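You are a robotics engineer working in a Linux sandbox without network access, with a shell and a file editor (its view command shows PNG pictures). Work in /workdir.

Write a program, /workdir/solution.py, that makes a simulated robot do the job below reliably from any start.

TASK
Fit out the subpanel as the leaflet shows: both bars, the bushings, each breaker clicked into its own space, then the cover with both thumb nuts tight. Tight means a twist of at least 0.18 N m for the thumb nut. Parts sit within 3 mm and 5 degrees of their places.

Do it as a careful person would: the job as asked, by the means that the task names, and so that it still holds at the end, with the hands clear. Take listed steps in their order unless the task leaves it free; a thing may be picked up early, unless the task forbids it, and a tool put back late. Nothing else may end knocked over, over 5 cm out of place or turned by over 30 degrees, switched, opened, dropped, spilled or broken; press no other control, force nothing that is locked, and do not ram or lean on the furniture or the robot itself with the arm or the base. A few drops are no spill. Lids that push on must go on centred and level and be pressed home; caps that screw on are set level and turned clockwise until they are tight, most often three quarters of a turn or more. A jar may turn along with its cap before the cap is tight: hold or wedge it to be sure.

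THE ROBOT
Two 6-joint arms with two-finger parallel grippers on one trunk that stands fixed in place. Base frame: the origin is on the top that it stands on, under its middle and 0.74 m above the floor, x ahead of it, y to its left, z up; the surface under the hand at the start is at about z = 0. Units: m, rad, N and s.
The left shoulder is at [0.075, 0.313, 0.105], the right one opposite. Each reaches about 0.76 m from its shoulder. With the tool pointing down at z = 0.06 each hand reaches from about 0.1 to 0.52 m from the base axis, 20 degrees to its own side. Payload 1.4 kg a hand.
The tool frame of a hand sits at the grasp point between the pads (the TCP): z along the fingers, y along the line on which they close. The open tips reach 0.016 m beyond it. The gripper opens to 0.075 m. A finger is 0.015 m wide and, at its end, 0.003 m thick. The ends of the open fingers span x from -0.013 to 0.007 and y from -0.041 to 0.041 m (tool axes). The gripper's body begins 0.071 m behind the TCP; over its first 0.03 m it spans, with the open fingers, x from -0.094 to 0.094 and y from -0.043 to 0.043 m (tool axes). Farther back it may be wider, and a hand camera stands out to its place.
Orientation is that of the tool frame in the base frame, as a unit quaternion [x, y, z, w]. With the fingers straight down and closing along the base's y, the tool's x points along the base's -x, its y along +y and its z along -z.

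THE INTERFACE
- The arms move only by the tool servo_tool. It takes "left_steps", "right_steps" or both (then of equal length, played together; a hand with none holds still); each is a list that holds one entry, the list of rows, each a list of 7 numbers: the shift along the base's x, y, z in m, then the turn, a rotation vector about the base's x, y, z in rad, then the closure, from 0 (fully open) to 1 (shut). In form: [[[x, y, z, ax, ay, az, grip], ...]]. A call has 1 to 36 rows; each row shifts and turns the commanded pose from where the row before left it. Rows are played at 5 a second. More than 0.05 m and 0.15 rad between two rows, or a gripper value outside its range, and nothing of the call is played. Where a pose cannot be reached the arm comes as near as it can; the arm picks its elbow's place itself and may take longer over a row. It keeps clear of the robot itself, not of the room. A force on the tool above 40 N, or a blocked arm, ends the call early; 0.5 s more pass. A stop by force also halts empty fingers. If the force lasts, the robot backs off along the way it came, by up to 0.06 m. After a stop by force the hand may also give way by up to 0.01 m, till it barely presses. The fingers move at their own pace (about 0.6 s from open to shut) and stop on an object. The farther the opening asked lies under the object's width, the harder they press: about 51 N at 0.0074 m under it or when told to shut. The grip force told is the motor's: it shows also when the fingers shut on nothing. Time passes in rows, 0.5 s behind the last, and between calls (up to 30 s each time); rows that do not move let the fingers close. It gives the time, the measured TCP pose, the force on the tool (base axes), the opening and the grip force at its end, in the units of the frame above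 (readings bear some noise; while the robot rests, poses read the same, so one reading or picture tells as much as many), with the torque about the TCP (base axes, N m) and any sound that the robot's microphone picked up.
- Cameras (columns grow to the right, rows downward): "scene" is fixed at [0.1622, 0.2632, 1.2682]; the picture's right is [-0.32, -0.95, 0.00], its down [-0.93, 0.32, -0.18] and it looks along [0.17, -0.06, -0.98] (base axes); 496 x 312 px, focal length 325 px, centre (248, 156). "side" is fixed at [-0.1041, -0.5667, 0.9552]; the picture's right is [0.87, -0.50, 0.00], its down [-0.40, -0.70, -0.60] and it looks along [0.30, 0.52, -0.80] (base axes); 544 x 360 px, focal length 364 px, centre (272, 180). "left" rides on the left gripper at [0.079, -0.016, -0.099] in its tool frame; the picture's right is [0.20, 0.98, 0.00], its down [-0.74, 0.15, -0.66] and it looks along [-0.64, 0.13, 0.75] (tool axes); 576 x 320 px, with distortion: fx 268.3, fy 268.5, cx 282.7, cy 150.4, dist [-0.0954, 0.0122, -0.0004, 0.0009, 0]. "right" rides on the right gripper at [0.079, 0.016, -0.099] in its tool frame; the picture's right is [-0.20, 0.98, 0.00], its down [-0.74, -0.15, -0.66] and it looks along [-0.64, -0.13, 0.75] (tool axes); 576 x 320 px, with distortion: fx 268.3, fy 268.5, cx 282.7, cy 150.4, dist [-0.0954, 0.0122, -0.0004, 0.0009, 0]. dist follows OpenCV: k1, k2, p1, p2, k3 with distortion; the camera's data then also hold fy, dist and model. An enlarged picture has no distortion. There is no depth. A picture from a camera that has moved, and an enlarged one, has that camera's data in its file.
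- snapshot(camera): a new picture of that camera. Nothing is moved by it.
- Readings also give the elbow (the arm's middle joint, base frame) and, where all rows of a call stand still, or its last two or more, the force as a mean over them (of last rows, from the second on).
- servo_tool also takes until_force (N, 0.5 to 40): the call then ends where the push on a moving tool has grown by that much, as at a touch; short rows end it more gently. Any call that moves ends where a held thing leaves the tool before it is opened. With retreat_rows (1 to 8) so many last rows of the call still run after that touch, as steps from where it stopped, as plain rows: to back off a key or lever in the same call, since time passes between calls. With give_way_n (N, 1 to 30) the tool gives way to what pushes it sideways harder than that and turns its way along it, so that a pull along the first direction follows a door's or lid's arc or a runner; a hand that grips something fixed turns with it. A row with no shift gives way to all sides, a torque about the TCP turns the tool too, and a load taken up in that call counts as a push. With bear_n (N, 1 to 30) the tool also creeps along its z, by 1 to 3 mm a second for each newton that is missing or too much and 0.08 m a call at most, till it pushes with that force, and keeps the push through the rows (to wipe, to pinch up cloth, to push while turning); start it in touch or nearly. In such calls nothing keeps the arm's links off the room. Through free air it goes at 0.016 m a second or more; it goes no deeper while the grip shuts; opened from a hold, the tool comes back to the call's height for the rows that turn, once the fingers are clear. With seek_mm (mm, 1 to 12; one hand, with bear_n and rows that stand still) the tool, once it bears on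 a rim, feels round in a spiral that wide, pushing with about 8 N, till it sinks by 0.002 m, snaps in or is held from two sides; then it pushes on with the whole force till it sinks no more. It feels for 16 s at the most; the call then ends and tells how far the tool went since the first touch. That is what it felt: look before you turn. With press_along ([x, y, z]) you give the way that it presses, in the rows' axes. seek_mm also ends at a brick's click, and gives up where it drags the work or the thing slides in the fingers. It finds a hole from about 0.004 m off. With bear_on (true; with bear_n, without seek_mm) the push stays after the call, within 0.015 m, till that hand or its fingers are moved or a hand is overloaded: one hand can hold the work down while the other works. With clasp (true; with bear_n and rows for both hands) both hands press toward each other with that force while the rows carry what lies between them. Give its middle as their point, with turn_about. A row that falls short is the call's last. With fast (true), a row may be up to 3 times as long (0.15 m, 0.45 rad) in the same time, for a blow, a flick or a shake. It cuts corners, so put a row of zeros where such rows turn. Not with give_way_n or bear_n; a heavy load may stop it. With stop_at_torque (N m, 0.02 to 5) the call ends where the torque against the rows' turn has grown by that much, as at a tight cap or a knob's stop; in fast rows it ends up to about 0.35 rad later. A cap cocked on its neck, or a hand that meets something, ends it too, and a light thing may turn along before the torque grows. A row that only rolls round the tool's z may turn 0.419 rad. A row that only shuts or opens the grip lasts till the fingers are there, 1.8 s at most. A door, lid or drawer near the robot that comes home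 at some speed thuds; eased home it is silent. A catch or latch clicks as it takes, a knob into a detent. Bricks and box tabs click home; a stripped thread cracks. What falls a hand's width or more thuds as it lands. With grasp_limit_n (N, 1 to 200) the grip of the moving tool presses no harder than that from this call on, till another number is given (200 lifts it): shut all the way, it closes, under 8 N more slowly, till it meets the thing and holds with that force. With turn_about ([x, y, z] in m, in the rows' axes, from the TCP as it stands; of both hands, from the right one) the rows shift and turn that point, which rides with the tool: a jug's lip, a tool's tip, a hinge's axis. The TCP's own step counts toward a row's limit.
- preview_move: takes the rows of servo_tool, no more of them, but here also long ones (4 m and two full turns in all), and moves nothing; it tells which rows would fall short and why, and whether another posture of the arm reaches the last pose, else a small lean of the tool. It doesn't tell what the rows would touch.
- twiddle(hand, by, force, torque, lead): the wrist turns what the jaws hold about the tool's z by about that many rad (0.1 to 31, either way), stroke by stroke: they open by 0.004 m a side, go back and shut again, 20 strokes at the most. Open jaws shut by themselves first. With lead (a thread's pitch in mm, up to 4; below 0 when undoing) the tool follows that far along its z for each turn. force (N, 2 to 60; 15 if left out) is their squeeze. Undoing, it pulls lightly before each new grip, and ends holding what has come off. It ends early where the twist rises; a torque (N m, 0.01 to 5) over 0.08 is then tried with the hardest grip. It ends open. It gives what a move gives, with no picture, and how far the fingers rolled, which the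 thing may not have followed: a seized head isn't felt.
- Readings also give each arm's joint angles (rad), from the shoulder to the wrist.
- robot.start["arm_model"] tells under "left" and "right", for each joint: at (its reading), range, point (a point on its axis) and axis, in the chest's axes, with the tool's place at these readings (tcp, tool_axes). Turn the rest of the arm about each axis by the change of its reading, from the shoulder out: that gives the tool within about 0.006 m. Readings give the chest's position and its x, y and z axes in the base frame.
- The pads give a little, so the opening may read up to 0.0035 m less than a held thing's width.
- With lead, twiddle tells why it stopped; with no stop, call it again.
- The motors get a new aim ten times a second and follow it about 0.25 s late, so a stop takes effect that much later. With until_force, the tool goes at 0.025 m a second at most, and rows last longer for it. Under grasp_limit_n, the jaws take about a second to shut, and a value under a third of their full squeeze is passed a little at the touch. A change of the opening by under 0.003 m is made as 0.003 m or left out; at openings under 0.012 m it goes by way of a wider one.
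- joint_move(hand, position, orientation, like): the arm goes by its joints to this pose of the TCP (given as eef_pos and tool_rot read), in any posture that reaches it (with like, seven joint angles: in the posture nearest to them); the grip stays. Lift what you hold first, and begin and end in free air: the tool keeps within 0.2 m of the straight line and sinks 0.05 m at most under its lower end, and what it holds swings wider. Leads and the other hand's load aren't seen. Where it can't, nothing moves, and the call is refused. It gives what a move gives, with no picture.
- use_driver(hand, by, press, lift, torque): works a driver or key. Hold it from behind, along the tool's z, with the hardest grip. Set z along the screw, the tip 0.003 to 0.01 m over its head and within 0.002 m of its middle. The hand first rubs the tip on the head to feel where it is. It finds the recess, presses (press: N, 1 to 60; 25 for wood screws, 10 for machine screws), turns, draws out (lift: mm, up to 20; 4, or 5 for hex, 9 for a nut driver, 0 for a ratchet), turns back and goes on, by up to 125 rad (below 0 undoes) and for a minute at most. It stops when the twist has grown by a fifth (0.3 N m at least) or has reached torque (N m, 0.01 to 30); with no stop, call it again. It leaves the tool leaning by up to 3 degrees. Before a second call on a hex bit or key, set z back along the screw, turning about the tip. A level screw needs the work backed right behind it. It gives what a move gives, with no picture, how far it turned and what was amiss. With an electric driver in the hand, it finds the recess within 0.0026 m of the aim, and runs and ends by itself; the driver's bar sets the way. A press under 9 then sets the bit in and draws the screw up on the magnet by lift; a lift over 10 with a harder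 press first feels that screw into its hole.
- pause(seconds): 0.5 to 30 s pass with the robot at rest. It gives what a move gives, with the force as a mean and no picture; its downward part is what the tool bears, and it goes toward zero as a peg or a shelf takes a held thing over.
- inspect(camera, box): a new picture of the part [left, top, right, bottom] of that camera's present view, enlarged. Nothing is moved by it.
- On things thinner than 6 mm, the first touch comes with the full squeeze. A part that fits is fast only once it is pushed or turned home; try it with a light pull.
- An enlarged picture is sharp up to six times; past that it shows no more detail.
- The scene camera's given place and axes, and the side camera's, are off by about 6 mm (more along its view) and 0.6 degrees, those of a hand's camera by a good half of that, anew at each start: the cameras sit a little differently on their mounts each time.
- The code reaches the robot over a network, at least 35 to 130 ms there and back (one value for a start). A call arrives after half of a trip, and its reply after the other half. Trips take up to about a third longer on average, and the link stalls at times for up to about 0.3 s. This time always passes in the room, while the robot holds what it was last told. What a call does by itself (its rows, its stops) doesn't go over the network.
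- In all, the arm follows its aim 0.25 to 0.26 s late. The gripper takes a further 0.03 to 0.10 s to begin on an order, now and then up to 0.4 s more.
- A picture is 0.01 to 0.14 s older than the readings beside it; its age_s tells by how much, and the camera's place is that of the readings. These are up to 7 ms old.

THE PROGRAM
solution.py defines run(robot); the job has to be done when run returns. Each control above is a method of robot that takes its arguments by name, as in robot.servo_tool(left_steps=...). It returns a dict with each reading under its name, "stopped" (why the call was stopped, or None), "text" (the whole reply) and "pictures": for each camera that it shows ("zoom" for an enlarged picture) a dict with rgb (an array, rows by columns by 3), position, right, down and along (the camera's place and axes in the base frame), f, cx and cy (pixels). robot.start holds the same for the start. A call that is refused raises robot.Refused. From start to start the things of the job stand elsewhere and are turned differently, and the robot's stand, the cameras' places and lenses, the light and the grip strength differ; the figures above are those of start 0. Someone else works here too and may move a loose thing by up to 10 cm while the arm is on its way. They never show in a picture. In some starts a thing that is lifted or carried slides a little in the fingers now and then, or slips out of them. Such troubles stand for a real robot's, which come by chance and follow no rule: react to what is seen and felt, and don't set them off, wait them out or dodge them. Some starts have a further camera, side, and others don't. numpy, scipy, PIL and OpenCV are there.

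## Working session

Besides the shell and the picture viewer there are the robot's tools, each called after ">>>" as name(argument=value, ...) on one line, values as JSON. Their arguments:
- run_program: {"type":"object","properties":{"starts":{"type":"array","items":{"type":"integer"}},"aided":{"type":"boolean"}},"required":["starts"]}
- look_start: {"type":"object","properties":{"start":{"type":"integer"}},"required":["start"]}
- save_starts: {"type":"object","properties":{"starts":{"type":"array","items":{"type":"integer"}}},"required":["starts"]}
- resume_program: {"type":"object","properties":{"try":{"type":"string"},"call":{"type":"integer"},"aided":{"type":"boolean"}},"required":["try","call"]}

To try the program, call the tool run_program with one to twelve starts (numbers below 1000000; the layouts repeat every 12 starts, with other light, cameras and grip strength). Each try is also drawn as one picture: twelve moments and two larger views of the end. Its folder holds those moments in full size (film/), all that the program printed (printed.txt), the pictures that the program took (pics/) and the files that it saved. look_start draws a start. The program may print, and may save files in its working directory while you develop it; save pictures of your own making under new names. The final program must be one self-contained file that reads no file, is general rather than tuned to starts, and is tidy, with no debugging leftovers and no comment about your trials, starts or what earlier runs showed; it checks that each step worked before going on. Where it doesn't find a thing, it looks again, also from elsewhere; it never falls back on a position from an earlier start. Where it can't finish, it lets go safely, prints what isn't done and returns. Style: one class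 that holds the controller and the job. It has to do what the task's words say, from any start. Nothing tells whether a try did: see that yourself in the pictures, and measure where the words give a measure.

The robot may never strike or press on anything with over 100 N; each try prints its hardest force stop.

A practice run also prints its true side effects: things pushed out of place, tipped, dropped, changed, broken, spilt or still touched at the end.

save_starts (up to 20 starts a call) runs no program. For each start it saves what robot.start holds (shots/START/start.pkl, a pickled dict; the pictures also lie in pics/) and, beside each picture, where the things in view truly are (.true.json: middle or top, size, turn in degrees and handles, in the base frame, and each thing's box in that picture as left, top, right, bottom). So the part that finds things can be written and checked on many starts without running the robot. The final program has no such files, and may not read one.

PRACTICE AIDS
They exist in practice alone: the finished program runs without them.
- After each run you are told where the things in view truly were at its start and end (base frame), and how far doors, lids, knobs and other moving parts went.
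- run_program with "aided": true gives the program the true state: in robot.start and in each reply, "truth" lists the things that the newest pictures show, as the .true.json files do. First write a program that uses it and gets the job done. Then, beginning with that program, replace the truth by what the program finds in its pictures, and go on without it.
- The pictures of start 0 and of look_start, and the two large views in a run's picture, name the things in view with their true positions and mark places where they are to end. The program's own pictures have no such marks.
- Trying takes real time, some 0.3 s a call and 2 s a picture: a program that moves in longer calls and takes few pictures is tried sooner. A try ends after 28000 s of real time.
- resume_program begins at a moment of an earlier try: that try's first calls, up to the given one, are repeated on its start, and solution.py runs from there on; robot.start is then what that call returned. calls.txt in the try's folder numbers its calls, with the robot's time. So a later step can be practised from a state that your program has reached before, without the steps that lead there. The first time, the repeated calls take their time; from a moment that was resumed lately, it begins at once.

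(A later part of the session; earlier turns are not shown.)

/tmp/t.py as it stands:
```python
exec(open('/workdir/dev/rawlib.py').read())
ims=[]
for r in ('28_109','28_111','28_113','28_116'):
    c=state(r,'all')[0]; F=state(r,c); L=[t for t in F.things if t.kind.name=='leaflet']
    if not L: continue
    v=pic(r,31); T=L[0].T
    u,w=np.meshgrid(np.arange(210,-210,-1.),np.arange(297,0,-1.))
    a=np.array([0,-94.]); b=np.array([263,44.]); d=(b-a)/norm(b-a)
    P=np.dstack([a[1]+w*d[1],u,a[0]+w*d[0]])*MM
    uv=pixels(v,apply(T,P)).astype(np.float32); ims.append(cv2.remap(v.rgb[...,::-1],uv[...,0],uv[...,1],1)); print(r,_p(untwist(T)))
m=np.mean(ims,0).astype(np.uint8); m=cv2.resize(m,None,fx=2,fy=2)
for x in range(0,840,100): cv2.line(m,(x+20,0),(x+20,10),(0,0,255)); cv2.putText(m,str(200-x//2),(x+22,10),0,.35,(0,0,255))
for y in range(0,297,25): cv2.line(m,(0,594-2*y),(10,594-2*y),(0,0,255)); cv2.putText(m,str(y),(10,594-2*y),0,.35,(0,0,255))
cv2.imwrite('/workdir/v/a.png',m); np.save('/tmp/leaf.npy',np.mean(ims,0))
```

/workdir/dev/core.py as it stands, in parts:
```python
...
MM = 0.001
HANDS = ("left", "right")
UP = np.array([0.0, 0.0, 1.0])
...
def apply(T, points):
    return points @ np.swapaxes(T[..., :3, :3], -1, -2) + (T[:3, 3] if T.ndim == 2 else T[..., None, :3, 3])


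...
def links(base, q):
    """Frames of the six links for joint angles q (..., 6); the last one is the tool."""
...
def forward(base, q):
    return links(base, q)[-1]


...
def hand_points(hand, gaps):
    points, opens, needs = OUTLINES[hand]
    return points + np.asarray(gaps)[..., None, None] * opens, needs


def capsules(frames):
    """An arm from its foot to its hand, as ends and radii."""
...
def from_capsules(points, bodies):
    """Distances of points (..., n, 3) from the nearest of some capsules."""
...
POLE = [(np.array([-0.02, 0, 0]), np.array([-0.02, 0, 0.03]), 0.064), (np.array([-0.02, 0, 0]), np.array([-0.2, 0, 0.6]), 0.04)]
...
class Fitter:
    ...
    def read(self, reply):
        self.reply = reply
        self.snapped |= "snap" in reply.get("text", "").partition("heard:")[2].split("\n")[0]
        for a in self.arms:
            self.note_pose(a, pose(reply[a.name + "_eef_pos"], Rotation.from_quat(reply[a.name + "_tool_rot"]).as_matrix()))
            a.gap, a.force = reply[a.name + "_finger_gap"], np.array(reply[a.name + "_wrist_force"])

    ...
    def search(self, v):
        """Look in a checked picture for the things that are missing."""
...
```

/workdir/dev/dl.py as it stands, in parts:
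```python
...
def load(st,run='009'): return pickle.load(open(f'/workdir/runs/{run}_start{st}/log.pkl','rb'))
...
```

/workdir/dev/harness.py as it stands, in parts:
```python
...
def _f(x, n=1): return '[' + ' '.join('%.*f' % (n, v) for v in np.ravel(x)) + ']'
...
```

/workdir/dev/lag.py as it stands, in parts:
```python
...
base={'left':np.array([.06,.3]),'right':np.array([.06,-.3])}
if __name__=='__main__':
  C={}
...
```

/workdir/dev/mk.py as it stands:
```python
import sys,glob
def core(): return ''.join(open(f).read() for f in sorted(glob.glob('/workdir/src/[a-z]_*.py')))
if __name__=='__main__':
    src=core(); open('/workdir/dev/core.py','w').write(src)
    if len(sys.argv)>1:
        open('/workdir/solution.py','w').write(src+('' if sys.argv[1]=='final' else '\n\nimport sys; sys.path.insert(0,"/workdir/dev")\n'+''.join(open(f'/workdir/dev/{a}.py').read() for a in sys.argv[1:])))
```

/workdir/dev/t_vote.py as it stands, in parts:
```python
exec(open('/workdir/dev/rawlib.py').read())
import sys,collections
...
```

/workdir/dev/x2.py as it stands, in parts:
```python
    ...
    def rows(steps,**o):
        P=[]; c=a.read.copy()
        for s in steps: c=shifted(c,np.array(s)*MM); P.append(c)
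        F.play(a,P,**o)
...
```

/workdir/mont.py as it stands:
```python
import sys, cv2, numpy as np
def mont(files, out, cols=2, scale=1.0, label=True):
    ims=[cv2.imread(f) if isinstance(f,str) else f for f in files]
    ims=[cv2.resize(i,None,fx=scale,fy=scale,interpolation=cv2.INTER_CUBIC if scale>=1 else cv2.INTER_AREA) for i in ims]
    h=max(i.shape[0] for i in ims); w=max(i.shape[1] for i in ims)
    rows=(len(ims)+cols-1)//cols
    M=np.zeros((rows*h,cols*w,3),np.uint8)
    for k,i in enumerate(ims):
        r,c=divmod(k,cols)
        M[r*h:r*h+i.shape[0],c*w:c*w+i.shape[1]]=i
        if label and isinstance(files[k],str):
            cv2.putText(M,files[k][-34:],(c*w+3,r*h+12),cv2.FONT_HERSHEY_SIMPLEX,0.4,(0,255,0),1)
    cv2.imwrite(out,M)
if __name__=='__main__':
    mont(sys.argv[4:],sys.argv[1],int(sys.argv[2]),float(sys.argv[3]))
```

>>> run_program(starts=[120,121,122,123,124,125,126,127,128,129,130,131], aided=true)

```text
start 120: the program ran to its end; ended at 12 s after 29 calls; force stops 0; side effects: none; picture: runs/029_start120/film.png
truly, at the start (base frame, m): neutral bar middle [0.49, 0.297, 0.008], turned -96.0 degrees; ground bar middle [0.596, 0.421, 0.008], turned -112.0 degrees; cable bushing middle [0.636, 0.502, 0.013], turned 3.0 degrees; cable bushing middle [0.408, 0.335, 0.013], turned 31.0 degrees; cable bushing middle [0.435, 0.181, 0.013], turned -93.0 degrees; subpanel cover middle [0.355, 0.546, 0.021], turned -97.0 degrees; orange double breaker middle [0.419, -0.171, 0.025], turned -139.0 degrees; yellow breaker middle [0.207, -0.182, 0.012], turned 104.0 degrees; white breaker middle [0.496, 0.021, 0.012], turned 27.0 degrees; blue breaker middle [0.128, 0.049, 0.012], turned -124.0 degrees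; yellow breaker middle [0.274, -0.424, 0.012], turned 107.0 degrees; yellow breaker middle [0.427, 0.043, 0.012], turned 178.0 degrees; white breaker middle [0.51, -0.285, 0.012], turned -170.0 degrees; thumb nut middle [0.098, -0.182, 0.008], turned 163.0 degrees; thumb nut middle [0.502, -0.064, 0.008], turned 101.0 degrees; cable staple carton middle [0.67, -0.35, 0.035], turned -99.0 degrees
truly, at the end (base frame, m): neutral bar middle [0.49, 0.297, 0.008], turned -96.0 degrees; ground bar middle [0.596, 0.421, 0.008], turned -112.0 degrees; cable bushing middle [0.636, 0.502, 0.013], turned 3.0 degrees; cable bushing middle [0.408, 0.335, 0.013], turned 31.0 degrees; cable bushing middle [0.435, 0.181, 0.013], turned -93.0 degrees; subpanel cover middle [0.355, 0.546, 0.021], turned -97.0 degrees; orange double breaker middle [0.419, -0.171, 0.025], turned -139.0 degrees; yellow breaker middle [0.207, -0.182, 0.012], turned 104.0 degrees; white breaker middle [0.496, 0.021, 0.012], turned 27.0 degrees; blue breaker middle [0.128, 0.049, 0.012], turned -124.0 degrees; yellow breaker middle [0.274, -0.424, 0.012], turned 107.0 degrees; yellow breaker middle [0.427, 0.043, 0.012], turned 178.0 degrees; white breaker middle [0.51, -0.285, 0.012], turned -170.0 degrees; thumb nut middle [0.098, -0.182, 0.008], turned 163.0 degrees; thumb nut middle [0.502, -0.064, 0.008], turned 101.0 degrees

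start 121: the program ran to its end; ended at 13 s after 29 calls; force stops 0; side effects: none; picture: runs/029_start121/film.png
truly, at the start (base frame, m): neutral bar middle [0.44, 0.288, 0.008], turned -57.0 degrees; ground bar middle [0.613, 0.47, 0.008], turned 139.0 degrees; cable bushing middle [0.473, 0.183, 0.013], turned 142.0 degrees; cable bushing middle [0.522, -0.051, 0.013], turned 61.0 degrees; cable bushing middle [0.425, 0.155, 0.013], turned -93.0 degrees; subpanel cover middle [0.29, 0.522, 0.019], turned 163.0 degrees; orange double breaker middle [0.315, -0.186, 0.025], turned -23.0 degrees; yellow breaker middle [0.236, -0.352, 0.012], turned -157.0 degrees; white breaker middle [0.44, -0.26, 0.012], turned 21.0 degrees; blue breaker middle [0.131, 0.015, 0.012], turned 39.0 degrees; yellow breaker middle [0.337, -0.294, 0.012], turned 96.0 degrees; yellow breaker middle [0.145, -0.108, 0.012], turned -101.0 degrees; white breaker middle [0.472, 0.064, 0.012], turned 53.0 degrees; thumb nut middle [0.339, -0.101, 0.008], turned 121.0 degrees; thumb nut middle [0.467, -0.026, 0.008], turned 122.0 degrees; cable staple carton middle [0.67, -0.35, 0.035], turned -99.0 degrees
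truly, at the end (base frame, m): neutral bar middle [0.44, 0.288, 0.008], turned -57.0 degrees; ground bar middle [0.613, 0.47, 0.008], turned 139.0 degrees; cable bushing middle [0.473, 0.183, 0.013], turned 142.0 degrees; cable bushing middle [0.522, -0.051, 0.013], turned 61.0 degrees; cable bushing middle [0.425, 0.155, 0.013], turned -93.0 degrees; subpanel cover middle [0.29, 0.522, 0.019], turned 163.0 degrees; orange double breaker middle [0.315, -0.186, 0.025], turned -23.0 degrees; yellow breaker middle [0.236, -0.352, 0.012], turned -157.0 degrees; white breaker middle [0.44, -0.26, 0.012], turned 21.0 degrees; blue breaker middle [0.131, 0.015, 0.012], turned 39.0 degrees; yellow breaker middle [0.337, -0.294, 0.012], turned 96.0 degrees; yellow breaker middle [0.145, -0.108, 0.012], turned -101.0 degrees; white breaker middle [0.472, 0.064, 0.012], turned 53.0 degrees; thumb nut middle [0.339, -0.101, 0.008], turned 121.0 degrees; thumb nut middle [0.467, -0.026, 0.008], turned 122.0 degrees

start 122: the program ran to its end; ended at 12 s after 29 calls; force stops 0; side effects: none; picture: runs/029_start122/film.png
truly, at the start (base frame, m): neutral bar middle [0.574, -0.076, 0.008], turned 90.0 degrees; ground bar middle [0.454, -0.141, 0.008], turned 82.0 degrees; cable bushing middle [0.433, -0.017, 0.013], turned 13.0 degrees; cable bushing middle [0.461, 0.051, 0.013], turned 51.0 degrees; cable bushing middle [0.411, -0.304, 0.013], turned 63.0 degrees; subpanel cover middle [0.285, 0.045, 0.023], turned -90.0 degrees; orange double breaker middle [0.44, -0.727, 0.025], turned 85.0 degrees; yellow breaker middle [0.254, -0.728, 0.012], turned -168.0 degrees; white breaker middle [0.156, -0.631, 0.012], turned -7.0 degrees; blue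 breaker middle [0.088, -0.795, 0.012], turned 29.0 degrees; yellow breaker middle [0.421, -0.581, 0.012], turned 178.0 degrees; yellow breaker middle [0.417, -0.447, 0.012], turned 137.0 degrees; white breaker middle [0.316, -0.561, 0.012], turned -104.0 degrees; thumb nut middle [0.202, -0.523, 0.008], turned 73.0 degrees; thumb nut middle [0.311, -0.484, 0.008], turned -76.0 degrees
truly, at the end (base frame, m): neutral bar middle [0.574, -0.076, 0.008], turned 90.0 degrees; ground bar middle [0.454, -0.141, 0.008], turned 82.0 degrees; cable bushing middle [0.433, -0.017, 0.013], turned 13.0 degrees; cable bushing middle [0.461, 0.051, 0.013], turned 51.0 degrees; cable bushing middle [0.411, -0.304, 0.013], turned 63.0 degrees; subpanel cover middle [0.285, 0.045, 0.023], turned -90.0 degrees; orange double breaker middle [0.44, -0.727, 0.025], turned 85.0 degrees; yellow breaker middle [0.254, -0.728, 0.012], turned -168.0 degrees; white breaker middle [0.156, -0.631, 0.012], turned -7.0 degrees; blue breaker middle [0.088, -0.795, 0.012], turned 29.0 degrees; yellow breaker middle [0.421, -0.581, 0.012], turned 178.0 degrees; yellow breaker middle [0.417, -0.447, 0.012], turned 137.0 degrees; white breaker middle [0.316, -0.561, 0.012], turned -104.0 degrees; thumb nut middle [0.202, -0.523, 0.008], turned 73.0 degrees; leaflet middle [0.608, -0.397, 0.133], turned -82.0 degrees

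start 123: the program ran to its end; ended at 13 s after 29 calls; force stops 0; side effects: none; picture: runs/029_start123/film.png
truly, at the start (base frame, m): neutral bar middle [0.534, 0.368, 0.008], turned 103.0 degrees; ground bar middle [0.537, 0.525, 0.008], turned 130.0 degrees; cable bushing middle [0.317, 0.323, 0.013], turned -128.0 degrees; cable bushing middle [0.455, 0.23, 0.013], turned 176.0 degrees; cable bushing middle [0.519, 0.181, 0.013], turned -113.0 degrees; subpanel cover middle [0.295, 0.536, 0.023], turned -134.0 degrees; orange double breaker middle [0.355, -0.218, 0.025], turned 88.0 degrees; yellow breaker middle [0.129, 0.07, 0.012], turned -168.0 degrees; white breaker middle [0.428, 0.035, 0.012], turned 55.0 degrees; blue breaker middle [0.46, -0.089, 0.012], turned 91.0 degrees; yellow breaker middle [0.214, -0.349, 0.012], turned 161.0 degrees; yellow breaker middle [0.429, 0.138, 0.012], turned -124.0 degrees; white breaker middle [0.125, -0.105, 0.012], turned 156.0 degrees; thumb nut middle [0.452, -0.219, 0.008], turned 157.0 degrees; thumb nut middle [0.284, -0.087, 0.008], turned -52.0 degrees; cable staple carton middle [0.67, -0.35, 0.035], turned -99.0 degrees
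truly, at the end (base frame, m): neutral bar middle [0.534, 0.368, 0.008], turned 103.0 degrees; ground bar middle [0.537, 0.525, 0.008], turned 130.0 degrees; cable bushing middle [0.317, 0.323, 0.013], turned -128.0 degrees; cable bushing middle [0.455, 0.23, 0.013], turned 176.0 degrees; cable bushing middle [0.519, 0.181, 0.013], turned -113.0 degrees; subpanel cover middle [0.295, 0.536, 0.023], turned -134.0 degrees; orange double breaker middle [0.355, -0.218, 0.025], turned 88.0 degrees; yellow breaker middle [0.129, 0.07, 0.012], turned -168.0 degrees; white breaker middle [0.428, 0.035, 0.012], turned 55.0 degrees; blue breaker middle [0.46, -0.089, 0.012], turned 91.0 degrees; yellow breaker middle [0.214, -0.349, 0.012], turned 161.0 degrees; yellow breaker middle [0.429, 0.138, 0.012], turned -124.0 degrees; white breaker middle [0.125, -0.105, 0.012], turned 156.0 degrees; thumb nut middle [0.452, -0.219, 0.008], turned 157.0 degrees; thumb nut middle [0.284, -0.087, 0.008], turned -52.0 degrees

start 124: the program ran to its end; ended at 12 s after 29 calls; force stops 0; side effects: none; picture: runs/029_start124/film.png
truly, at the start (base frame, m): neutral bar middle [0.479, 0.205, 0.008], turned 137.0 degrees; ground bar middle [0.573, 0.001, 0.008], turned -132.0 degrees; cable bushing middle [0.404, -0.226, 0.013], turned -79.0 degrees; cable bushing middle [0.463, -0.38, 0.013], turned 79.0 degrees; cable bushing middle [0.298, -0.529, 0.013], turned -107.0 degrees; subpanel cover middle [0.368, 0.081, 0.019], turned -4.0 degrees; orange double breaker middle [0.052, -0.497, 0.025], turned 60.0 degrees; yellow breaker middle [0.198, -0.499, 0.013], turned -73.0 degrees; white breaker middle [0.184, -0.632, 0.012], turned -153.0 degrees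; blue breaker middle [0.391, -0.488, 0.012], turned 48.0 degrees; yellow breaker middle [0.312, -0.669, 0.012], turned -86.0 degrees; yellow breaker middle [0.165, -0.854, 0.012], turned 143.0 degrees; white breaker middle [0.338, -0.826, 0.012], turned -142.0 degrees; thumb nut middle [0.071, -0.644, 0.008], turned 68.0 degrees; thumb nut middle [0.39, -0.571, 0.008], turned -138.0 degrees; leaflet middle [0.612, -0.313, 0.133], turned -85.0 degrees
truly, at the end (base frame, m): neutral bar middle [0.479, 0.205, 0.008], turned 137.0 degrees; ground bar middle [0.573, 0.001, 0.008], turned -132.0 degrees; cable bushing middle [0.404, -0.226, 0.013], turned -79.0 degrees; cable bushing middle [0.463, -0.38, 0.013], turned 79.0 degrees; cable bushing middle [0.298, -0.529, 0.013], turned -107.0 degrees; subpanel cover middle [0.368, 0.081, 0.019], turned -4.0 degrees; orange double breaker middle [0.052, -0.497, 0.025], turned 60.0 degrees; yellow breaker middle [0.198, -0.499, 0.013], turned -73.0 degrees; white breaker middle [0.184, -0.632, 0.012], turned -153.0 degrees; blue breaker middle [0.391, -0.488, 0.012], turned 48.0 degrees; yellow breaker middle [0.312, -0.669, 0.012], turned -86.0 degrees; yellow breaker middle [0.165, -0.854, 0.012], turned 143.0 degrees; white breaker middle [0.338, -0.826, 0.012], turned -142.0 degrees; thumb nut middle [0.071, -0.644, 0.008], turned 68.0 degrees; thumb nut middle [0.39, -0.571, 0.008], turned -138.0 degrees; leaflet middle [0.612, -0.313, 0.133], turned -85.0 degrees

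start 125: the program ran to its end; ended at 12 s after 29 calls; force stops 0; side effects: none; picture: runs/029_start125/film.png
truly, at the start (base frame, m): neutral bar middle [0.458, -0.16, 0.008], turned 118.0 degrees; ground bar middle [0.551, 0.065, 0.008], turned -98.0 degrees; cable bushing middle [0.444, -0.245, 0.013], turned 2.0 degrees; cable bushing middle [0.479, -0.084, 0.013], turned -41.0 degrees; cable bushing middle [0.301, -0.517, 0.013], turned -69.0 degrees; subpanel cover middle [0.407, 0.174, 0.023], turned -35.0 degrees; orange double breaker middle [0.381, -0.548, 0.025], turned -175.0 degrees; yellow breaker middle [0.482, -0.331, 0.012], turned 105.0 degrees; white breaker middle [0.503, -0.779, 0.012], turned 31.0 degrees; blue breaker middle [0.261, -0.627, 0.012], turned 36.0 degrees; yellow breaker middle [0.181, -0.86, 0.012], turned 178.0 degrees; yellow breaker middle [0.37, -0.705, 0.012], turned 163.0 degrees; white breaker middle [0.138, -0.706, 0.012], turned 132.0 degrees; thumb nut middle [0.259, -0.866, 0.008], turned -21.0 degrees; thumb nut middle [0.151, -0.524, 0.008], turned -63.0 degrees; leaflet middle [0.662, -0.437, 0.133], turned -94.0 degrees
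truly, at the end (base frame, m): neutral bar middle [0.458, -0.16, 0.008], turned 118.0 degrees; ground bar middle [0.551, 0.065, 0.008], turned -98.0 degrees; cable bushing middle [0.444, -0.245, 0.013], turned 2.0 degrees; cable bushing middle [0.479, -0.084, 0.013], turned -41.0 degrees; cable bushing middle [0.301, -0.517, 0.013], turned -69.0 degrees; subpanel cover middle [0.407, 0.174, 0.023], turned -35.0 degrees; orange double breaker middle [0.381, -0.548, 0.025], turned -175.0 degrees; yellow breaker middle [0.482, -0.331, 0.012], turned 105.0 degrees; white breaker middle [0.503, -0.779, 0.012], turned 31.0 degrees; blue breaker middle [0.261, -0.627, 0.012], turned 36.0 degrees; yellow breaker middle [0.181, -0.86, 0.012], turned 178.0 degrees; yellow breaker middle [0.37, -0.705, 0.012], turned 163.0 degrees; white breaker middle [0.138, -0.706, 0.012], turned 132.0 degrees; thumb nut middle [0.259, -0.866, 0.008], turned -21.0 degrees; thumb nut middle [0.151, -0.524, 0.008], turned -63.0 degrees; leaflet middle [0.662, -0.437, 0.133], turned -94.0 degrees

start 126: the program ran to its end; ended at 12 s after 29 calls; force stops 0; side effects: none; picture: runs/029_start126/film.png
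truly, at the start (base frame, m): neutral bar middle [0.502, 0.138, 0.008], turned 57.0 degrees; ground bar middle [0.463, -0.038, 0.008], turned 64.0 degrees; cable bushing middle [0.476, -0.119, 0.013], turned 19.0 degrees; cable bushing middle [0.366, -0.263, 0.013], turned 85.0 degrees; cable bushing middle [0.226, -0.515, 0.013], turned -162.0 degrees; subpanel cover middle [0.293, 0.085, 0.023], turned -79.0 degrees; orange double breaker middle [0.417, -0.632, 0.025], turned 132.0 degrees; yellow breaker middle [0.302, -0.532, 0.012], turned 93.0 degrees; white breaker middle [0.1, -0.556, 0.012], turned 120.0 degrees; blue breaker middle [0.175, -0.733, 0.012], turned -163.0 degrees; yellow breaker middle [0.301, -0.715, 0.012], turned -174.0 degrees; yellow breaker middle [0.441, -0.284, 0.012], turned -57.0 degrees; white breaker middle [0.425, -0.464, 0.012], turned 102.0 degrees; thumb nut middle [0.495, -0.644, 0.008], turned -115.0 degrees; thumb nut middle [0.404, -0.751, 0.008], turned 138.0 degrees
truly, at the end (base frame, m): neutral bar middle [0.502, 0.138, 0.008], turned 57.0 degrees; ground bar middle [0.463, -0.038, 0.008], turned 64.0 degrees; cable bushing middle [0.476, -0.119, 0.013], turned 19.0 degrees; cable bushing middle [0.366, -0.263, 0.013], turned 85.0 degrees; cable bushing middle [0.226, -0.515, 0.013], turned -162.0 degrees; subpanel cover middle [0.293, 0.085, 0.023], turned -79.0 degrees; orange double breaker middle [0.417, -0.632, 0.025], turned 132.0 degrees; yellow breaker middle [0.302, -0.532, 0.012], turned 93.0 degrees; white breaker middle [0.1, -0.556, 0.012], turned 120.0 degrees; blue breaker middle [0.175, -0.733, 0.012], turned -163.0 degrees; yellow breaker middle [0.301, -0.715, 0.012], turned -174.0 degrees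; yellow breaker middle [0.441, -0.284, 0.012], turned -57.0 degrees; white breaker middle [0.425, -0.464, 0.012], turned 102.0 degrees; thumb nut middle [0.495, -0.644, 0.008], turned -115.0 degrees; thumb nut middle [0.404, -0.751, 0.008], turned 138.0 degrees; leaflet middle [0.608, -0.346, 0.133], turned -89.0 degrees

start 127: the program ran to its end; ended at 12 s after 29 calls; force stops 0; side effects: none; picture: runs/029_start127/film.png
truly, at the start (base frame, m): neutral bar middle [0.46, 0.076, 0.008], turned -77.0 degrees; ground bar middle [0.568, 0.033, 0.008], turned -15.0 degrees; cable bushing middle [0.497, -0.156, 0.013], turned -54.0 degrees; cable bushing middle [0.5, -0.039, 0.013], turned 124.0 degrees; cable bushing middle [0.446, -0.44, 0.013], turned 162.0 degrees; subpanel cover middle [0.271, 0.075, 0.023], turned -63.0 degrees; orange double breaker middle [0.508, -0.564, 0.025], turned 18.0 degrees; yellow breaker middle [0.439, -0.242, 0.012], turned -168.0 degrees; white breaker middle [0.259, -0.498, 0.012], turned 130.0 degrees; blue breaker middle [0.033, -0.527, 0.012], turned -70.0 degrees; yellow breaker middle [0.373, -0.708, 0.012], turned -1.0 degrees; yellow breaker middle [0.401, -0.555, 0.012], turned -179.0 degrees; white breaker middle [0.093, -0.645, 0.012], turned 59.0 degrees; thumb nut middle [0.216, -0.83, 0.008], turned 142.0 degrees; thumb nut middle [0.378, -0.79, 0.008], turned 18.0 degrees; leaflet middle [0.655, -0.265, 0.133], turned -92.0 degrees
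truly, at the end (base frame, m): neutral bar middle [0.46, 0.076, 0.008], turned -77.0 degrees; ground bar middle [0.568, 0.033, 0.008], turned -15.0 degrees; cable bushing middle [0.497, -0.156, 0.013], turned -54.0 degrees; cable bushing middle [0.5, -0.039, 0.013], turned 124.0 degrees; cable bushing middle [0.446, -0.44, 0.013], turned 162.0 degrees; subpanel cover middle [0.271, 0.075, 0.023], turned -63.0 degrees; orange double breaker middle [0.508, -0.564, 0.025], turned 18.0 degrees; yellow breaker middle [0.439, -0.242, 0.012], turned -168.0 degrees; white breaker middle [0.259, -0.498, 0.012], turned 130.0 degrees; blue breaker middle [0.033, -0.527, 0.012], turned -70.0 degrees; yellow breaker middle [0.373, -0.708, 0.012], turned -1.0 degrees; yellow breaker middle [0.401, -0.555, 0.012], turned -179.0 degrees; white breaker middle [0.093, -0.645, 0.012], turned 59.0 degrees; thumb nut middle [0.216, -0.83, 0.008], turned 142.0 degrees; thumb nut middle [0.378, -0.79, 0.008], turned 18.0 degrees; leaflet middle [0.655, -0.265, 0.133], turned -92.0 degrees

start 128: the program ran to its end; ended at 12 s after 29 calls; force stops 0; side effects: none; picture: runs/029_start128/film.png
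truly, at the start (base frame, m): neutral bar middle [0.527, 0.785, 0.008], turned -132.0 degrees; ground bar middle [0.578, 0.688, 0.008], turned 2.0 degrees; cable bushing middle [0.492, 0.27, 0.013], turned 132.0 degrees; cable bushing middle [0.474, 0.669, 0.013], turned 177.0 degrees; cable bushing middle [0.424, 0.529, 0.013], turned 108.0 degrees; subpanel cover middle [0.28, 0.672, 0.023], turned -92.0 degrees; orange double breaker middle [0.035, -0.111, 0.025], turned -111.0 degrees; yellow breaker middle [0.447, 0.376, 0.012], turned 3.0 degrees; white breaker middle [0.13, 0.049, 0.012], turned -55.0 degrees; blue breaker middle [0.331, -0.159, 0.012], turned -147.0 degrees; yellow breaker middle [0.308, 0.103, 0.012], turned 82.0 degrees; yellow breaker middle [0.427, 0.173, 0.012], turned -89.0 degrees; white breaker middle [0.409, 0.041, 0.012], turned -91.0 degrees; thumb nut middle [0.319, 0.179, 0.008], turned 0.0 degrees; thumb nut middle [0.309, 0.026, 0.008], turned 150.0 degrees; cable staple carton middle [0.67, -0.15, 0.035], turned -99.0 degrees
truly, at the end (base frame, m): neutral bar middle [0.527, 0.785, 0.008], turned -132.0 degrees; ground bar middle [0.578, 0.688, 0.008], turned 2.0 degrees; cable bushing middle [0.492, 0.27, 0.013], turned 132.0 degrees; cable bushing middle [0.474, 0.669, 0.013], turned 177.0 degrees; cable bushing middle [0.424, 0.529, 0.013], turned 108.0 degrees; subpanel cover middle [0.28, 0.672, 0.023], turned -92.0 degrees; orange double breaker middle [0.035, -0.111, 0.025], turned -111.0 degrees; yellow breaker middle [0.447, 0.376, 0.012], turned 3.0 degrees; white breaker middle [0.13, 0.049, 0.012], turned -55.0 degrees; blue breaker middle [0.331, -0.159, 0.012], turned -147.0 degrees; yellow breaker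 middle [0.308, 0.103, 0.012], turned 82.0 degrees; yellow breaker middle [0.427, 0.173, 0.012], turned -89.0 degrees; white breaker middle [0.409, 0.041, 0.012], turned -91.0 degrees; thumb nut middle [0.319, 0.179, 0.008], turned 0.0 degrees; thumb nut middle [0.309, 0.026, 0.008], turned 150.0 degrees; leaflet middle [0.654, 0.403, 0.133], turned -94.0 degrees

start 129: the program ran to its end; ended at 12 s after 29 calls; force stops 0; side effects: none; picture: runs/029_start129/film.png
truly, at the start (base frame, m): neutral bar middle [0.423, 0.093, 0.008], turned -150.0 degrees; ground bar middle [0.566, 0.006, 0.008], turned 63.0 degrees; cable bushing middle [0.421, -0.019, 0.013], turned 120.0 degrees; cable bushing middle [0.411, -0.24, 0.013], turned -149.0 degrees; cable bushing middle [0.366, -0.543, 0.013], turned -82.0 degrees; subpanel cover middle [0.232, 0.108, 0.021], turned 95.0 degrees; orange double breaker middle [0.017, -0.629, 0.025], turned -112.0 degrees; yellow breaker middle [0.318, -0.729, 0.012], turned -65.0 degrees; white breaker middle [0.366, -0.62, 0.012], turned -78.0 degrees; blue breaker middle [0.26, -0.495, 0.012], turned 113.0 degrees; yellow breaker middle [0.085, -0.52, 0.012], turned 100.0 degrees; yellow breaker middle [0.434, -0.317, 0.012], turned -166.0 degrees; white breaker middle [0.403, -0.465, 0.012], turned -167.0 degrees; thumb nut middle [0.205, -0.563, 0.008], turned -155.0 degrees; thumb nut middle [0.198, -0.801, 0.008], turned 112.0 degrees; leaflet middle [0.621, -0.319, 0.133], turned -83.0 degrees
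truly, at the end (base frame, m): neutral bar middle [0.423, 0.093, 0.008], turned -150.0 degrees; ground bar middle [0.566, 0.006, 0.008], turned 63.0 degrees; cable bushing middle [0.421, -0.019, 0.013], turned 120.0 degrees; cable bushing middle [0.411, -0.24, 0.013], turned -149.0 degrees; cable bushing middle [0.366, -0.543, 0.013], turned -82.0 degrees; subpanel cover middle [0.232, 0.108, 0.021], turned 95.0 degrees; orange double breaker middle [0.017, -0.629, 0.025], turned -112.0 degrees; yellow breaker middle [0.318, -0.729, 0.012], turned -65.0 degrees; white breaker middle [0.366, -0.62, 0.012], turned -78.0 degrees; blue breaker middle [0.26, -0.495, 0.012], turned 113.0 degrees; yellow breaker middle [0.085, -0.52, 0.012], turned 100.0 degrees; yellow breaker middle [0.434, -0.317, 0.012], turned -166.0 degrees; white breaker middle [0.403, -0.465, 0.012], turned -167.0 degrees; thumb nut middle [0.205, -0.563, 0.008], turned -155.0 degrees; thumb nut middle [0.198, -0.801, 0.008], turned 112.0 degrees; leaflet middle [0.621, -0.319, 0.133], turned -83.0 degrees

start 130: the program ran to its end; ended at 12 s after 29 calls; force stops 0; side effects: none; picture: runs/029_start130/film.png
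truly, at the start (base frame, m): neutral bar middle [0.352, 0.245, 0.008], turned 142.0 degrees; ground bar middle [0.574, -0.039, 0.008], turned -7.0 degrees; cable bushing middle [0.511, 0.014, 0.013], turned 105.0 degrees; cable bushing middle [0.42, -0.367, 0.013], turned -109.0 degrees; cable bushing middle [0.449, -0.287, 0.013], turned 121.0 degrees; subpanel cover middle [0.235, 0.011, 0.02], turned -167.0 degrees; orange double breaker middle [0.212, -0.808, 0.025], turned -131.0 degrees; yellow breaker middle [0.292, -0.503, 0.012], turned 175.0 degrees; white breaker middle [0.396, -0.644, 0.012], turned 84.0 degrees; blue breaker middle [0.296, -0.595, 0.012], turned 98.0 degrees; yellow breaker middle [0.355, -0.799, 0.012], turned -64.0 degrees; yellow breaker middle [0.117, -0.697, 0.012], turned 175.0 degrees; white breaker middle [0.099, -0.557, 0.012], turned -104.0 degrees; thumb nut middle [0.123, -0.373, 0.008], turned 149.0 degrees; thumb nut middle [0.43, -0.487, 0.008], turned 102.0 degrees
truly, at the end (base frame, m): neutral bar middle [0.352, 0.245, 0.008], turned 142.0 degrees; ground bar middle [0.574, -0.039, 0.008], turned -7.0 degrees; cable bushing middle [0.511, 0.014, 0.013], turned 105.0 degrees; cable bushing middle [0.42, -0.367, 0.013], turned -109.0 degrees; cable bushing middle [0.449, -0.287, 0.013], turned 121.0 degrees; subpanel cover middle [0.235, 0.011, 0.02], turned -167.0 degrees; orange double breaker middle [0.212, -0.808, 0.025], turned -131.0 degrees; yellow breaker middle [0.292, -0.503, 0.012], turned 175.0 degrees; white breaker middle [0.396, -0.644, 0.012], turned 84.0 degrees; blue breaker middle [0.296, -0.595, 0.012], turned 98.0 degrees; yellow breaker middle [0.355, -0.799, 0.012], turned -64.0 degrees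; yellow breaker middle [0.117, -0.697, 0.012], turned 175.0 degrees; white breaker middle [0.099, -0.557, 0.012], turned -104.0 degrees; thumb nut middle [0.123, -0.373, 0.008], turned 149.0 degrees; thumb nut middle [0.43, -0.487, 0.008], turned 102.0 degrees; leaflet middle [0.625, -0.305, 0.133], turned -85.0 degrees

start 131: the program ran to its end; ended at 13 s after 29 calls; force stops 0; side effects: none; picture: runs/029_start131/film.png
truly, at the start (base frame, m): neutral bar middle [0.453, 0.635, 0.008], turned 100.0 degrees; ground bar middle [0.522, 0.712, 0.008], turned 67.0 degrees; cable bushing middle [0.436, 0.326, 0.013], turned -112.0 degrees; cable bushing middle [0.559, 0.577, 0.013], turned 2.0 degrees; cable bushing middle [0.446, 0.527, 0.013], turned -49.0 degrees; subpanel cover middle [0.225, 0.568, 0.023], turned -110.0 degrees; orange double breaker middle [0.425, 0.145, 0.025], turned -32.0 degrees; yellow breaker middle [0.045, -0.129, 0.012], turned -172.0 degrees; white breaker middle [0.246, -0.153, 0.012], turned 9.0 degrees; blue breaker middle [0.31, -0.193, 0.012], turned -82.0 degrees; yellow breaker middle [0.193, -0.366, 0.012], turned 71.0 degrees; yellow breaker middle [0.464, -0.079, 0.012], turned 60.0 degrees; white breaker middle [0.367, -0.356, 0.012], turned 171.0 degrees; thumb nut middle [0.307, -0.08, 0.008], turned 75.0 degrees; thumb nut middle [0.441, 0.031, 0.008], turned 74.0 degrees; cable staple carton middle [0.62, -0.3, 0.035], turned -99.0 degrees
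truly, at the end (base frame, m): neutral bar middle [0.453, 0.635, 0.008], turned 100.0 degrees; ground bar middle [0.522, 0.712, 0.008], turned 67.0 degrees; cable bushing middle [0.436, 0.326, 0.013], turned -112.0 degrees; cable bushing middle [0.559, 0.577, 0.013], turned 2.0 degrees; cable bushing middle [0.446, 0.527, 0.013], turned -49.0 degrees; subpanel cover middle [0.225, 0.568, 0.023], turned -110.0 degrees; orange double breaker middle [0.425, 0.145, 0.025], turned -32.0 degrees; yellow breaker middle [0.045, -0.129, 0.012], turned -172.0 degrees; white breaker middle [0.246, -0.153, 0.012], turned 9.0 degrees; blue breaker middle [0.31, -0.193, 0.012], turned -82.0 degrees; yellow breaker middle [0.193, -0.366, 0.012], turned 71.0 degrees; yellow breaker middle [0.464, -0.079, 0.012], turned 60.0 degrees; white breaker middle [0.367, -0.356, 0.012], turned 171.0 degrees; thumb nut middle [0.307, -0.08, 0.008], turned 75.0 degrees; thumb nut middle [0.441, 0.031, 0.008], turned 74.0 degrees; leaflet middle [0.634, 0.27, 0.133], turned -90.0 degrees
```

```bash
cd /workdir/dev; python3 mk.py harness x9; sed -i 's/v=pic(r,31)/v=pic(r,20)/' /tmp/t.py; python3 /tmp/t.py
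```

```text
28_109 [668.7 138.7 0.0][0.0 0.0 3.0]
28_111 [698.1 144.2 0.0][0.0 0.0 1.6]
28_113 [681.2 -450.1 0.0][0.0 0.0 -3.1]
28_116 [666.7 405.6 0.0][0.0 0.0 -4.4]
```

>>> run_program(starts=[120])

```text
start 120: the program ran to its end; ended at 192 s after 2827 calls; force stops 0; side effects: none; picture: runs/030_start120/film.png
truly, at the start (base frame, m): neutral bar middle [0.49, 0.297, 0.008], turned -96.0 degrees; ground bar middle [0.596, 0.421, 0.008], turned -112.0 degrees; cable bushing middle [0.636, 0.502, 0.013], turned 3.0 degrees; cable bushing middle [0.408, 0.335, 0.013], turned 31.0 degrees; cable bushing middle [0.435, 0.181, 0.013], turned -93.0 degrees; subpanel cover middle [0.355, 0.546, 0.021], turned -97.0 degrees; orange double breaker middle [0.419, -0.171, 0.025], turned -139.0 degrees; yellow breaker middle [0.207, -0.182, 0.012], turned 104.0 degrees; white breaker middle [0.496, 0.021, 0.012], turned 27.0 degrees; blue breaker middle [0.128, 0.049, 0.012], turned -124.0 degrees; yellow breaker middle [0.274, -0.424, 0.012], turned 107.0 degrees; yellow breaker middle [0.427, 0.043, 0.012], turned 178.0 degrees; white breaker middle [0.51, -0.285, 0.012], turned -170.0 degrees; thumb nut middle [0.098, -0.182, 0.008], turned 163.0 degrees; thumb nut middle [0.502, -0.064, 0.008], turned 101.0 degrees; cable staple carton middle [0.67, -0.35, 0.035], turned -99.0 degrees
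truly, at the end (base frame, m): neutral bar middle [0.49, 0.297, 0.008], turned -96.0 degrees; ground bar middle [0.596, 0.421, 0.008], turned -112.0 degrees; cable bushing middle [0.636, 0.502, 0.013], turned 3.0 degrees; cable bushing middle [0.408, 0.335, 0.013], turned 31.0 degrees; cable bushing middle [0.435, 0.181, 0.013], turned -93.0 degrees; subpanel cover middle [0.355, 0.546, 0.021], turned -97.0 degrees; orange double breaker middle [0.419, -0.171, 0.025], turned -139.0 degrees; yellow breaker middle [0.207, -0.182, 0.012], turned 104.0 degrees; white breaker middle [0.496, 0.021, 0.012], turned 27.0 degrees; blue breaker middle [0.128, 0.049, 0.012], turned -124.0 degrees; yellow breaker middle [0.274, -0.424, 0.012], turned 107.0 degrees; yellow breaker middle [0.427, 0.043, 0.012], turned 178.0 degrees; white breaker middle [0.51, -0.285, 0.012], turned -170.0 degrees; thumb nut middle [0.098, -0.182, 0.008], turned 163.0 degrees; thumb nut middle [0.502, -0.064, 0.008], turned 101.0 degrees
2826
```

View /workdir/v/a.png

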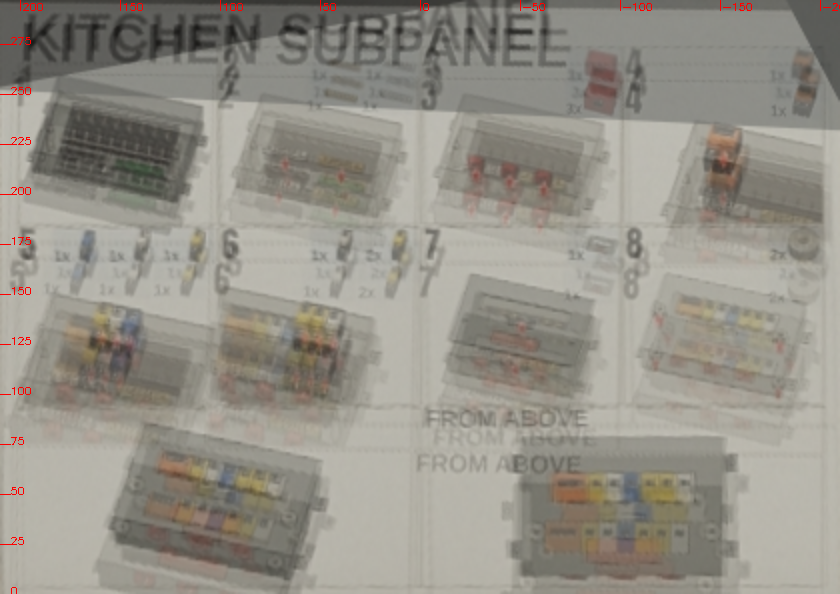

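```bash
cd /workdir/dev; cat > t_keep.py <<'E'
exec(open('/workdir/dev/rawlib.py').read())
import re,collections
out,plates=pickle.load(open('/workdir/runs/030_start120/probe.pkl','rb'))
C=collections.Counter(); rows=[]
for name,way,gap,bq,txt in out:
    m=re.search(r'row (\d+): ([^;)]*)',txt); why=m.group(2) if m else 'ok' if 'REFUSED' not in txt else 'refused'
    C[re.sub(r'[\d.]+','#',why)]+=1; rows.append((name,way,gap,bq,int(m.group(1)) if m else None,why))
if __name__=='__main__':
    print(C); print([o[4][:300] for o in out if 'meet' in o[4]][:2]); print([o[4][:200] for o in out if 'row ' not in o[4]][:1])
E
python3 t_keep.py
```

```text
Counter({"the arm would meet the robot's body": 1462, 'ok': 1273, 'the arm would meet the other arm': 91})
["left hand would fall short: row 6, 7, 8, 9, 10, 11, 12, 13, 14, 15, 16, 17, 18, 19, 20, 21, 22, 23, 24, 25, 26, 27, 28, 29, 30, 31, 32, 33, 34, 35, 36 (row 6: the arm would meet the robot's body; short by 0.212 m and 0.576 rad; another posture of the arm reaches the last pose)", "right hand would fall short: row 7, 8, 9, 10, 11, 12, 13, 14, 15, 16, 17, 18, 19, 20, 21, 22, 23, 24, 25, 26, 27, 28, 29, 30, 31, 32, 33, 34, 35, 36 (row 7: the arm would meet the robot's body; short by 0.003 m and 0.017 rad; another posture of the arm reaches the last pose)"]
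[]
```

```bash
cd /workdir/dev; cat > /tmp/t.py <<'E'
__name__='x'
exec(open('/workdir/dev/t_keep.py').read())
print(collections.Counter((r[4]<9 if r[4] else None,r[5][-9:]) for r in rows))
def parts(name,q,gap,bq):
    n=HANDS.index(name); fr=links(plates[n],q); local,needs=hand_points(name,gap); pts=apply(fr[6],local); bodies=capsules(fr)
    th=links(plates[1-n],bq); oth=capsules(th)+[(th[5][:3,3],th[6][:3,3],0.11)]
    balls=[(p+t*(u-p),r+.008) for p,u,r in bodies[3:] for t in(.33,.67,1)]
    B=np.array([p for p,_ in balls]); R=np.array([r for _,r in balls])
    d={}
    for k,c in (('pole0',POLE[:1]),('pole1',POLE[1:]),('oth',oth)):
        h=from_capsules(pts,c)-.005-needs; b=from_capsules(B,c)-.005-R
        d[k+'H']=h.min(); d[k+'A']=b.min()
    d['own']=from_capsules(pts,bodies[:3]).min()
    return d
bad=[];good=[]
for name,way,gap,bq,row,why in rows:
    if row and row>=9:
        d=parts(name,way[row-1],gap,bq); k=min(d,key=d.get); bad.append((k,d[k],why,name,way[row-1],gap))
        d=parts(name,way[row-2],gap,bq); k=min(d,key=d.get); good.append((k,d[k]))
    elif not row:
        d=parts(name,way[-1],gap,bq); k=min(d,key=d.get); good.append((k,d[k]))
for k in sorted({b[0] for b in bad}):
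    print(k,'bad',sum(b[0]==k for b in bad),_f(np.percentile([b[1]*1e3 for b in bad if b[0]==k],[0,25,50,75,90,100]),0),'good',sum(b[0]==k for b in good),_f(np.percentile([b[1]*1e3 for b in good if b[0]==k],[0,10,25,50]),0))
for b in sorted(bad,key=lambda b:-b[1])[:25]: n=HANDS.index(b[3]); print(b[0],'%.0f'%(b[1]*1e3),b[2][-8:],b[3],_f(b[4],2),_f(forward(plates[n],b[4])[:3,3]*1e3,0),'wrist',_f(links(plates[n],b[4])[4][:3,3]*1e3,0))
E
python3 /tmp/t.py
```

```text
Counter({(None, 'ok'): 1273, (False, "ot's body"): 795, (True, "ot's body"): 667, (False, 'other arm'): 91})
othA bad 12 [16 27 31 33 33 35] good 16 [17 22 31 35]
othH bad 111 [-17 1 13 18 28 39] good 230 [-16 -4 3 13]
own bad 475 [-25 -5 1 8 19 48] good 1342 [-23 -6 0 9]
pole0H bad 90 [-14 -1 7 13 17 30] good 248 [-14 -1 5 12]
pole1A bad 17 [-7 -3 -1 5 22 27] good 55 [-7 -2 3 15]
pole1H bad 181 [-48 -1 6 15 25 37] good 261 [-32 -4 2 10]
own 48 t's body left [-1.16 0.03 2.20 1.36 0.17 1.04] [120 184 55] wrist [151 93 198]
own 43 t's body left [1.94 0.03 2.29 1.33 0.60 1.54] [65 445 40] wrist [-17 498 182]
own 41 t's body right [-1.26 -0.08 2.31 1.16 0.17 -0.62] [50 -446 48] wrist [124 -500 194]
own 41 t's body left [0.95 -0.10 2.33 1.20 -0.19 0.94] [83 448 51] wrist [178 465 193]
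own 40 t's body right [-2.34 0.10 2.28 1.24 -0.35 0.24] [29 -430 51] wrist [-95 -461 167]
own 40 t's body right [-1.20 -0.56 2.64 0.58 -0.82 -0.87] [223 -447 61] wrist [117 -446 197]
othH 39 t's body right [1.46 0.69 1.13 1.00 0.11 0.91] [97 192 67] wrist [110 162 235]
othH 39 t's body right [1.62 0.62 1.50 0.60 0.89 -0.85] [187 157 90] wrist [37 144 174]
othH 37 t's body right [1.35 0.47 1.75 0.34 -0.23 1.39] [86 195 46] wrist [148 102 177]
othH 37 ther arm left [-1.68 0.51 1.06 0.89 0.30 0.59] [-23 -211 187] wrist [10 -137 339]
pole1H 37 ther arm right [1.66 0.62 0.91 1.34 -0.40 -0.50] [-23 137 153] wrist [22 134 319]
own 36 t's body left [2.33 -0.67 2.82 0.20 0.67 0.33] [-22 521 49] wrist [-41 406 176]
othH 35 ther arm left [-1.58 0.59 0.93 1.31 -0.71 -0.04] [164 -129 192] wrist [58 -131 327]
othH 35 t's body right [1.49 0.46 1.61 0.38 0.07 -0.49] [134 199 68] wrist [95 127 219]
othH 35 ther arm left [-1.61 0.61 1.01 1.22 -0.11 1.22] [99 -176 141] wrist [41 -140 299]
othA 35 ther arm right [1.47 0.59 1.08 0.99 0.41 -0.63] [198 174 153] wrist [105 148 295]
own 34 t's body left [2.23 -0.65 2.77 0.70 0.47 -1.45] [53 496 46] wrist [-16 398 169]
pole1H 34 t's body left [-1.40 -0.27 1.99 0.89 0.37 -0.37] [33 12 167] wrist [100 64 317]
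pole1H 34 t's body left [-1.59 -0.26 1.78 1.16 0.09 -0.57] [16 33 205] wrist [56 72 367]
pole1H 33 t's body left [-1.40 -0.10 1.85 0.96 0.65 0.59] [33 -14 166] wrist [108 27 315]
own 33 t's body left [1.44 -0.04 2.25 1.24 -0.21 0.42] [27 439 61] wrist [90 517 201]
othA 33 ther arm left [-1.50 0.56 1.00 1.14 -0.25 -0.87] [105 -180 157] wrist [93 -136 323]
othA 33 ther arm left [-1.44 0.68 0.90 1.25 0.06 0.43] [128 -161 127] wrist [118 -150 299]
othA 33 ther arm right [1.52 0.63 1.02 1.20 0.37 0.96] [111 168 118] wrist [84 146 286]
othA 32 ther arm right [1.46 0.70 0.99 1.19 0.64 -0.78] [234 142 148] wrist [111 156 267]
```

```bash
cd /workdir/dev; cat > /tmp/t.py <<'E'
__name__='x'
exec(open('/workdir/dev/t_keep.py').read())
print(collections.Counter((r[4]<9,'another posture' in o[4],'lean' in o[4]) for r,o in zip(rows,out) if r[4]))
S=[]
for (name,way,gap,bq,row,why),o in zip(rows,out):
    if row and row>=9: S+=[(name,way[row-1],gap,bq,1 if 'body' in why else 2),(name,way[row-2],gap,bq,0)]
    elif not row: S.append((name,way[-1],gap,bq,0))
pickle.dump((S,plates),open('/tmp/keep.pkl','wb'))
y=np.array([s[4] for s in S]); Q=np.array([s[1] for s in S]); n=np.array([HANDS.index(s[0]) for s in S]); P=np.array(plates)
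fr=links(P[n],Q); th=links(P[1-n],np.array([s[3] for s in S])); at=[f[:,:3,3] for f in fr]; bt=[f[:,:3,3] for f in th]
def seg(a,b,k=12): return a[:,None]+np.linspace(0,1,k)[:,None]*(b-a)[:,None]
def tp(x,y,z): return apply(fr[6],np.array([[x,y,z]])*MM)[:,0]
mov=dict(fore=seg(at[2],at[3]),wr=seg(at[3],at[4]),hand=seg(at[4],at[6]),axis=seg(at[4],tp(-44,0,-60)),tcp=at[6][:,None],tip=tp(0,0,16)[:,None],palm=tp(-44,0,-75)[:,None],heel=tp(-90,0,-65)[:,None],cam=(tp(84,0,-107))[:,None])
N=len(S); c=lambda p:np.tile(p,(N,1))
sta=dict(base=(at[0],at[0]+.105*UP),upper=(at[1],at[2]),pole0=(c([-.02,0,0]),c([-.02,0,.03])),pole1=(c([-.02,0,0]),c([-.2,0,.6])),obase=(bt[0],bt[0]+.105*UP),oupper=(bt[1],bt[2]))
for s,(a,b) in sta.items():
    print(s.ljust(7),end='')
    for m,p in mov.items():
        d=from_capsules(p,[(a,b,0)]).min(1); lo=np.percentile(d[y==0],0.3); print(' %s %.0f:%d/%d'%(m,lo*1e3,(d[y==1]<lo).sum(),(d[y==2]<lo).sum()),end='')
    print()
print((y==1).sum(),(y==2).sum())
E
python3 /tmp/t.py
```

```text
Counter({(False, False, False): 805, (True, True, False): 357, (True, False, False): 310, (False, True, False): 81})
base    fore 113:5/0 wr 92:6/0 hand 86:9/0 axis 92:7/0 tcp 86:6/0 tip 81:5/0 palm 116:6/0 heel 101:5/0 cam 61:8/0
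upper   fore 0:0/0 wr 82:6/0 hand 73:10/0 axis 78:7/0 tcp 73:6/0 tip 75:4/0 palm 101:5/0 heel 92:6/0 cam 42:7/0
pole0   fore 165:3/0 wr 147:6/0 hand 87:7/0 axis 131:4/0 tcp 87:7/0 tip 75:8/0 palm 135:4/0 heel 96:3/0 cam 95:3/0
pole1   fore 103:2/0 wr 97:7/0 hand 65:7/0 axis 95:7/0 tcp 65:7/0 tip 56:9/0 palm 107:7/0 heel 63:7/0 cam 64:7/0
obase   fore 216:2/1 wr 161:4/1 hand 69:2/3 axis 99:5/3 tcp 69:2/3 tip 58:2/2 palm 110:5/3 heel 78:2/2 cam 74:0/3
oupper  fore 134:2/3 wr 124:1/4 hand 79:0/8 axis 89:1/4 tcp 79:0/8 tip 71:0/6 palm 96:1/4 heel 54:1/4 cam 71:0/3
795 91
```

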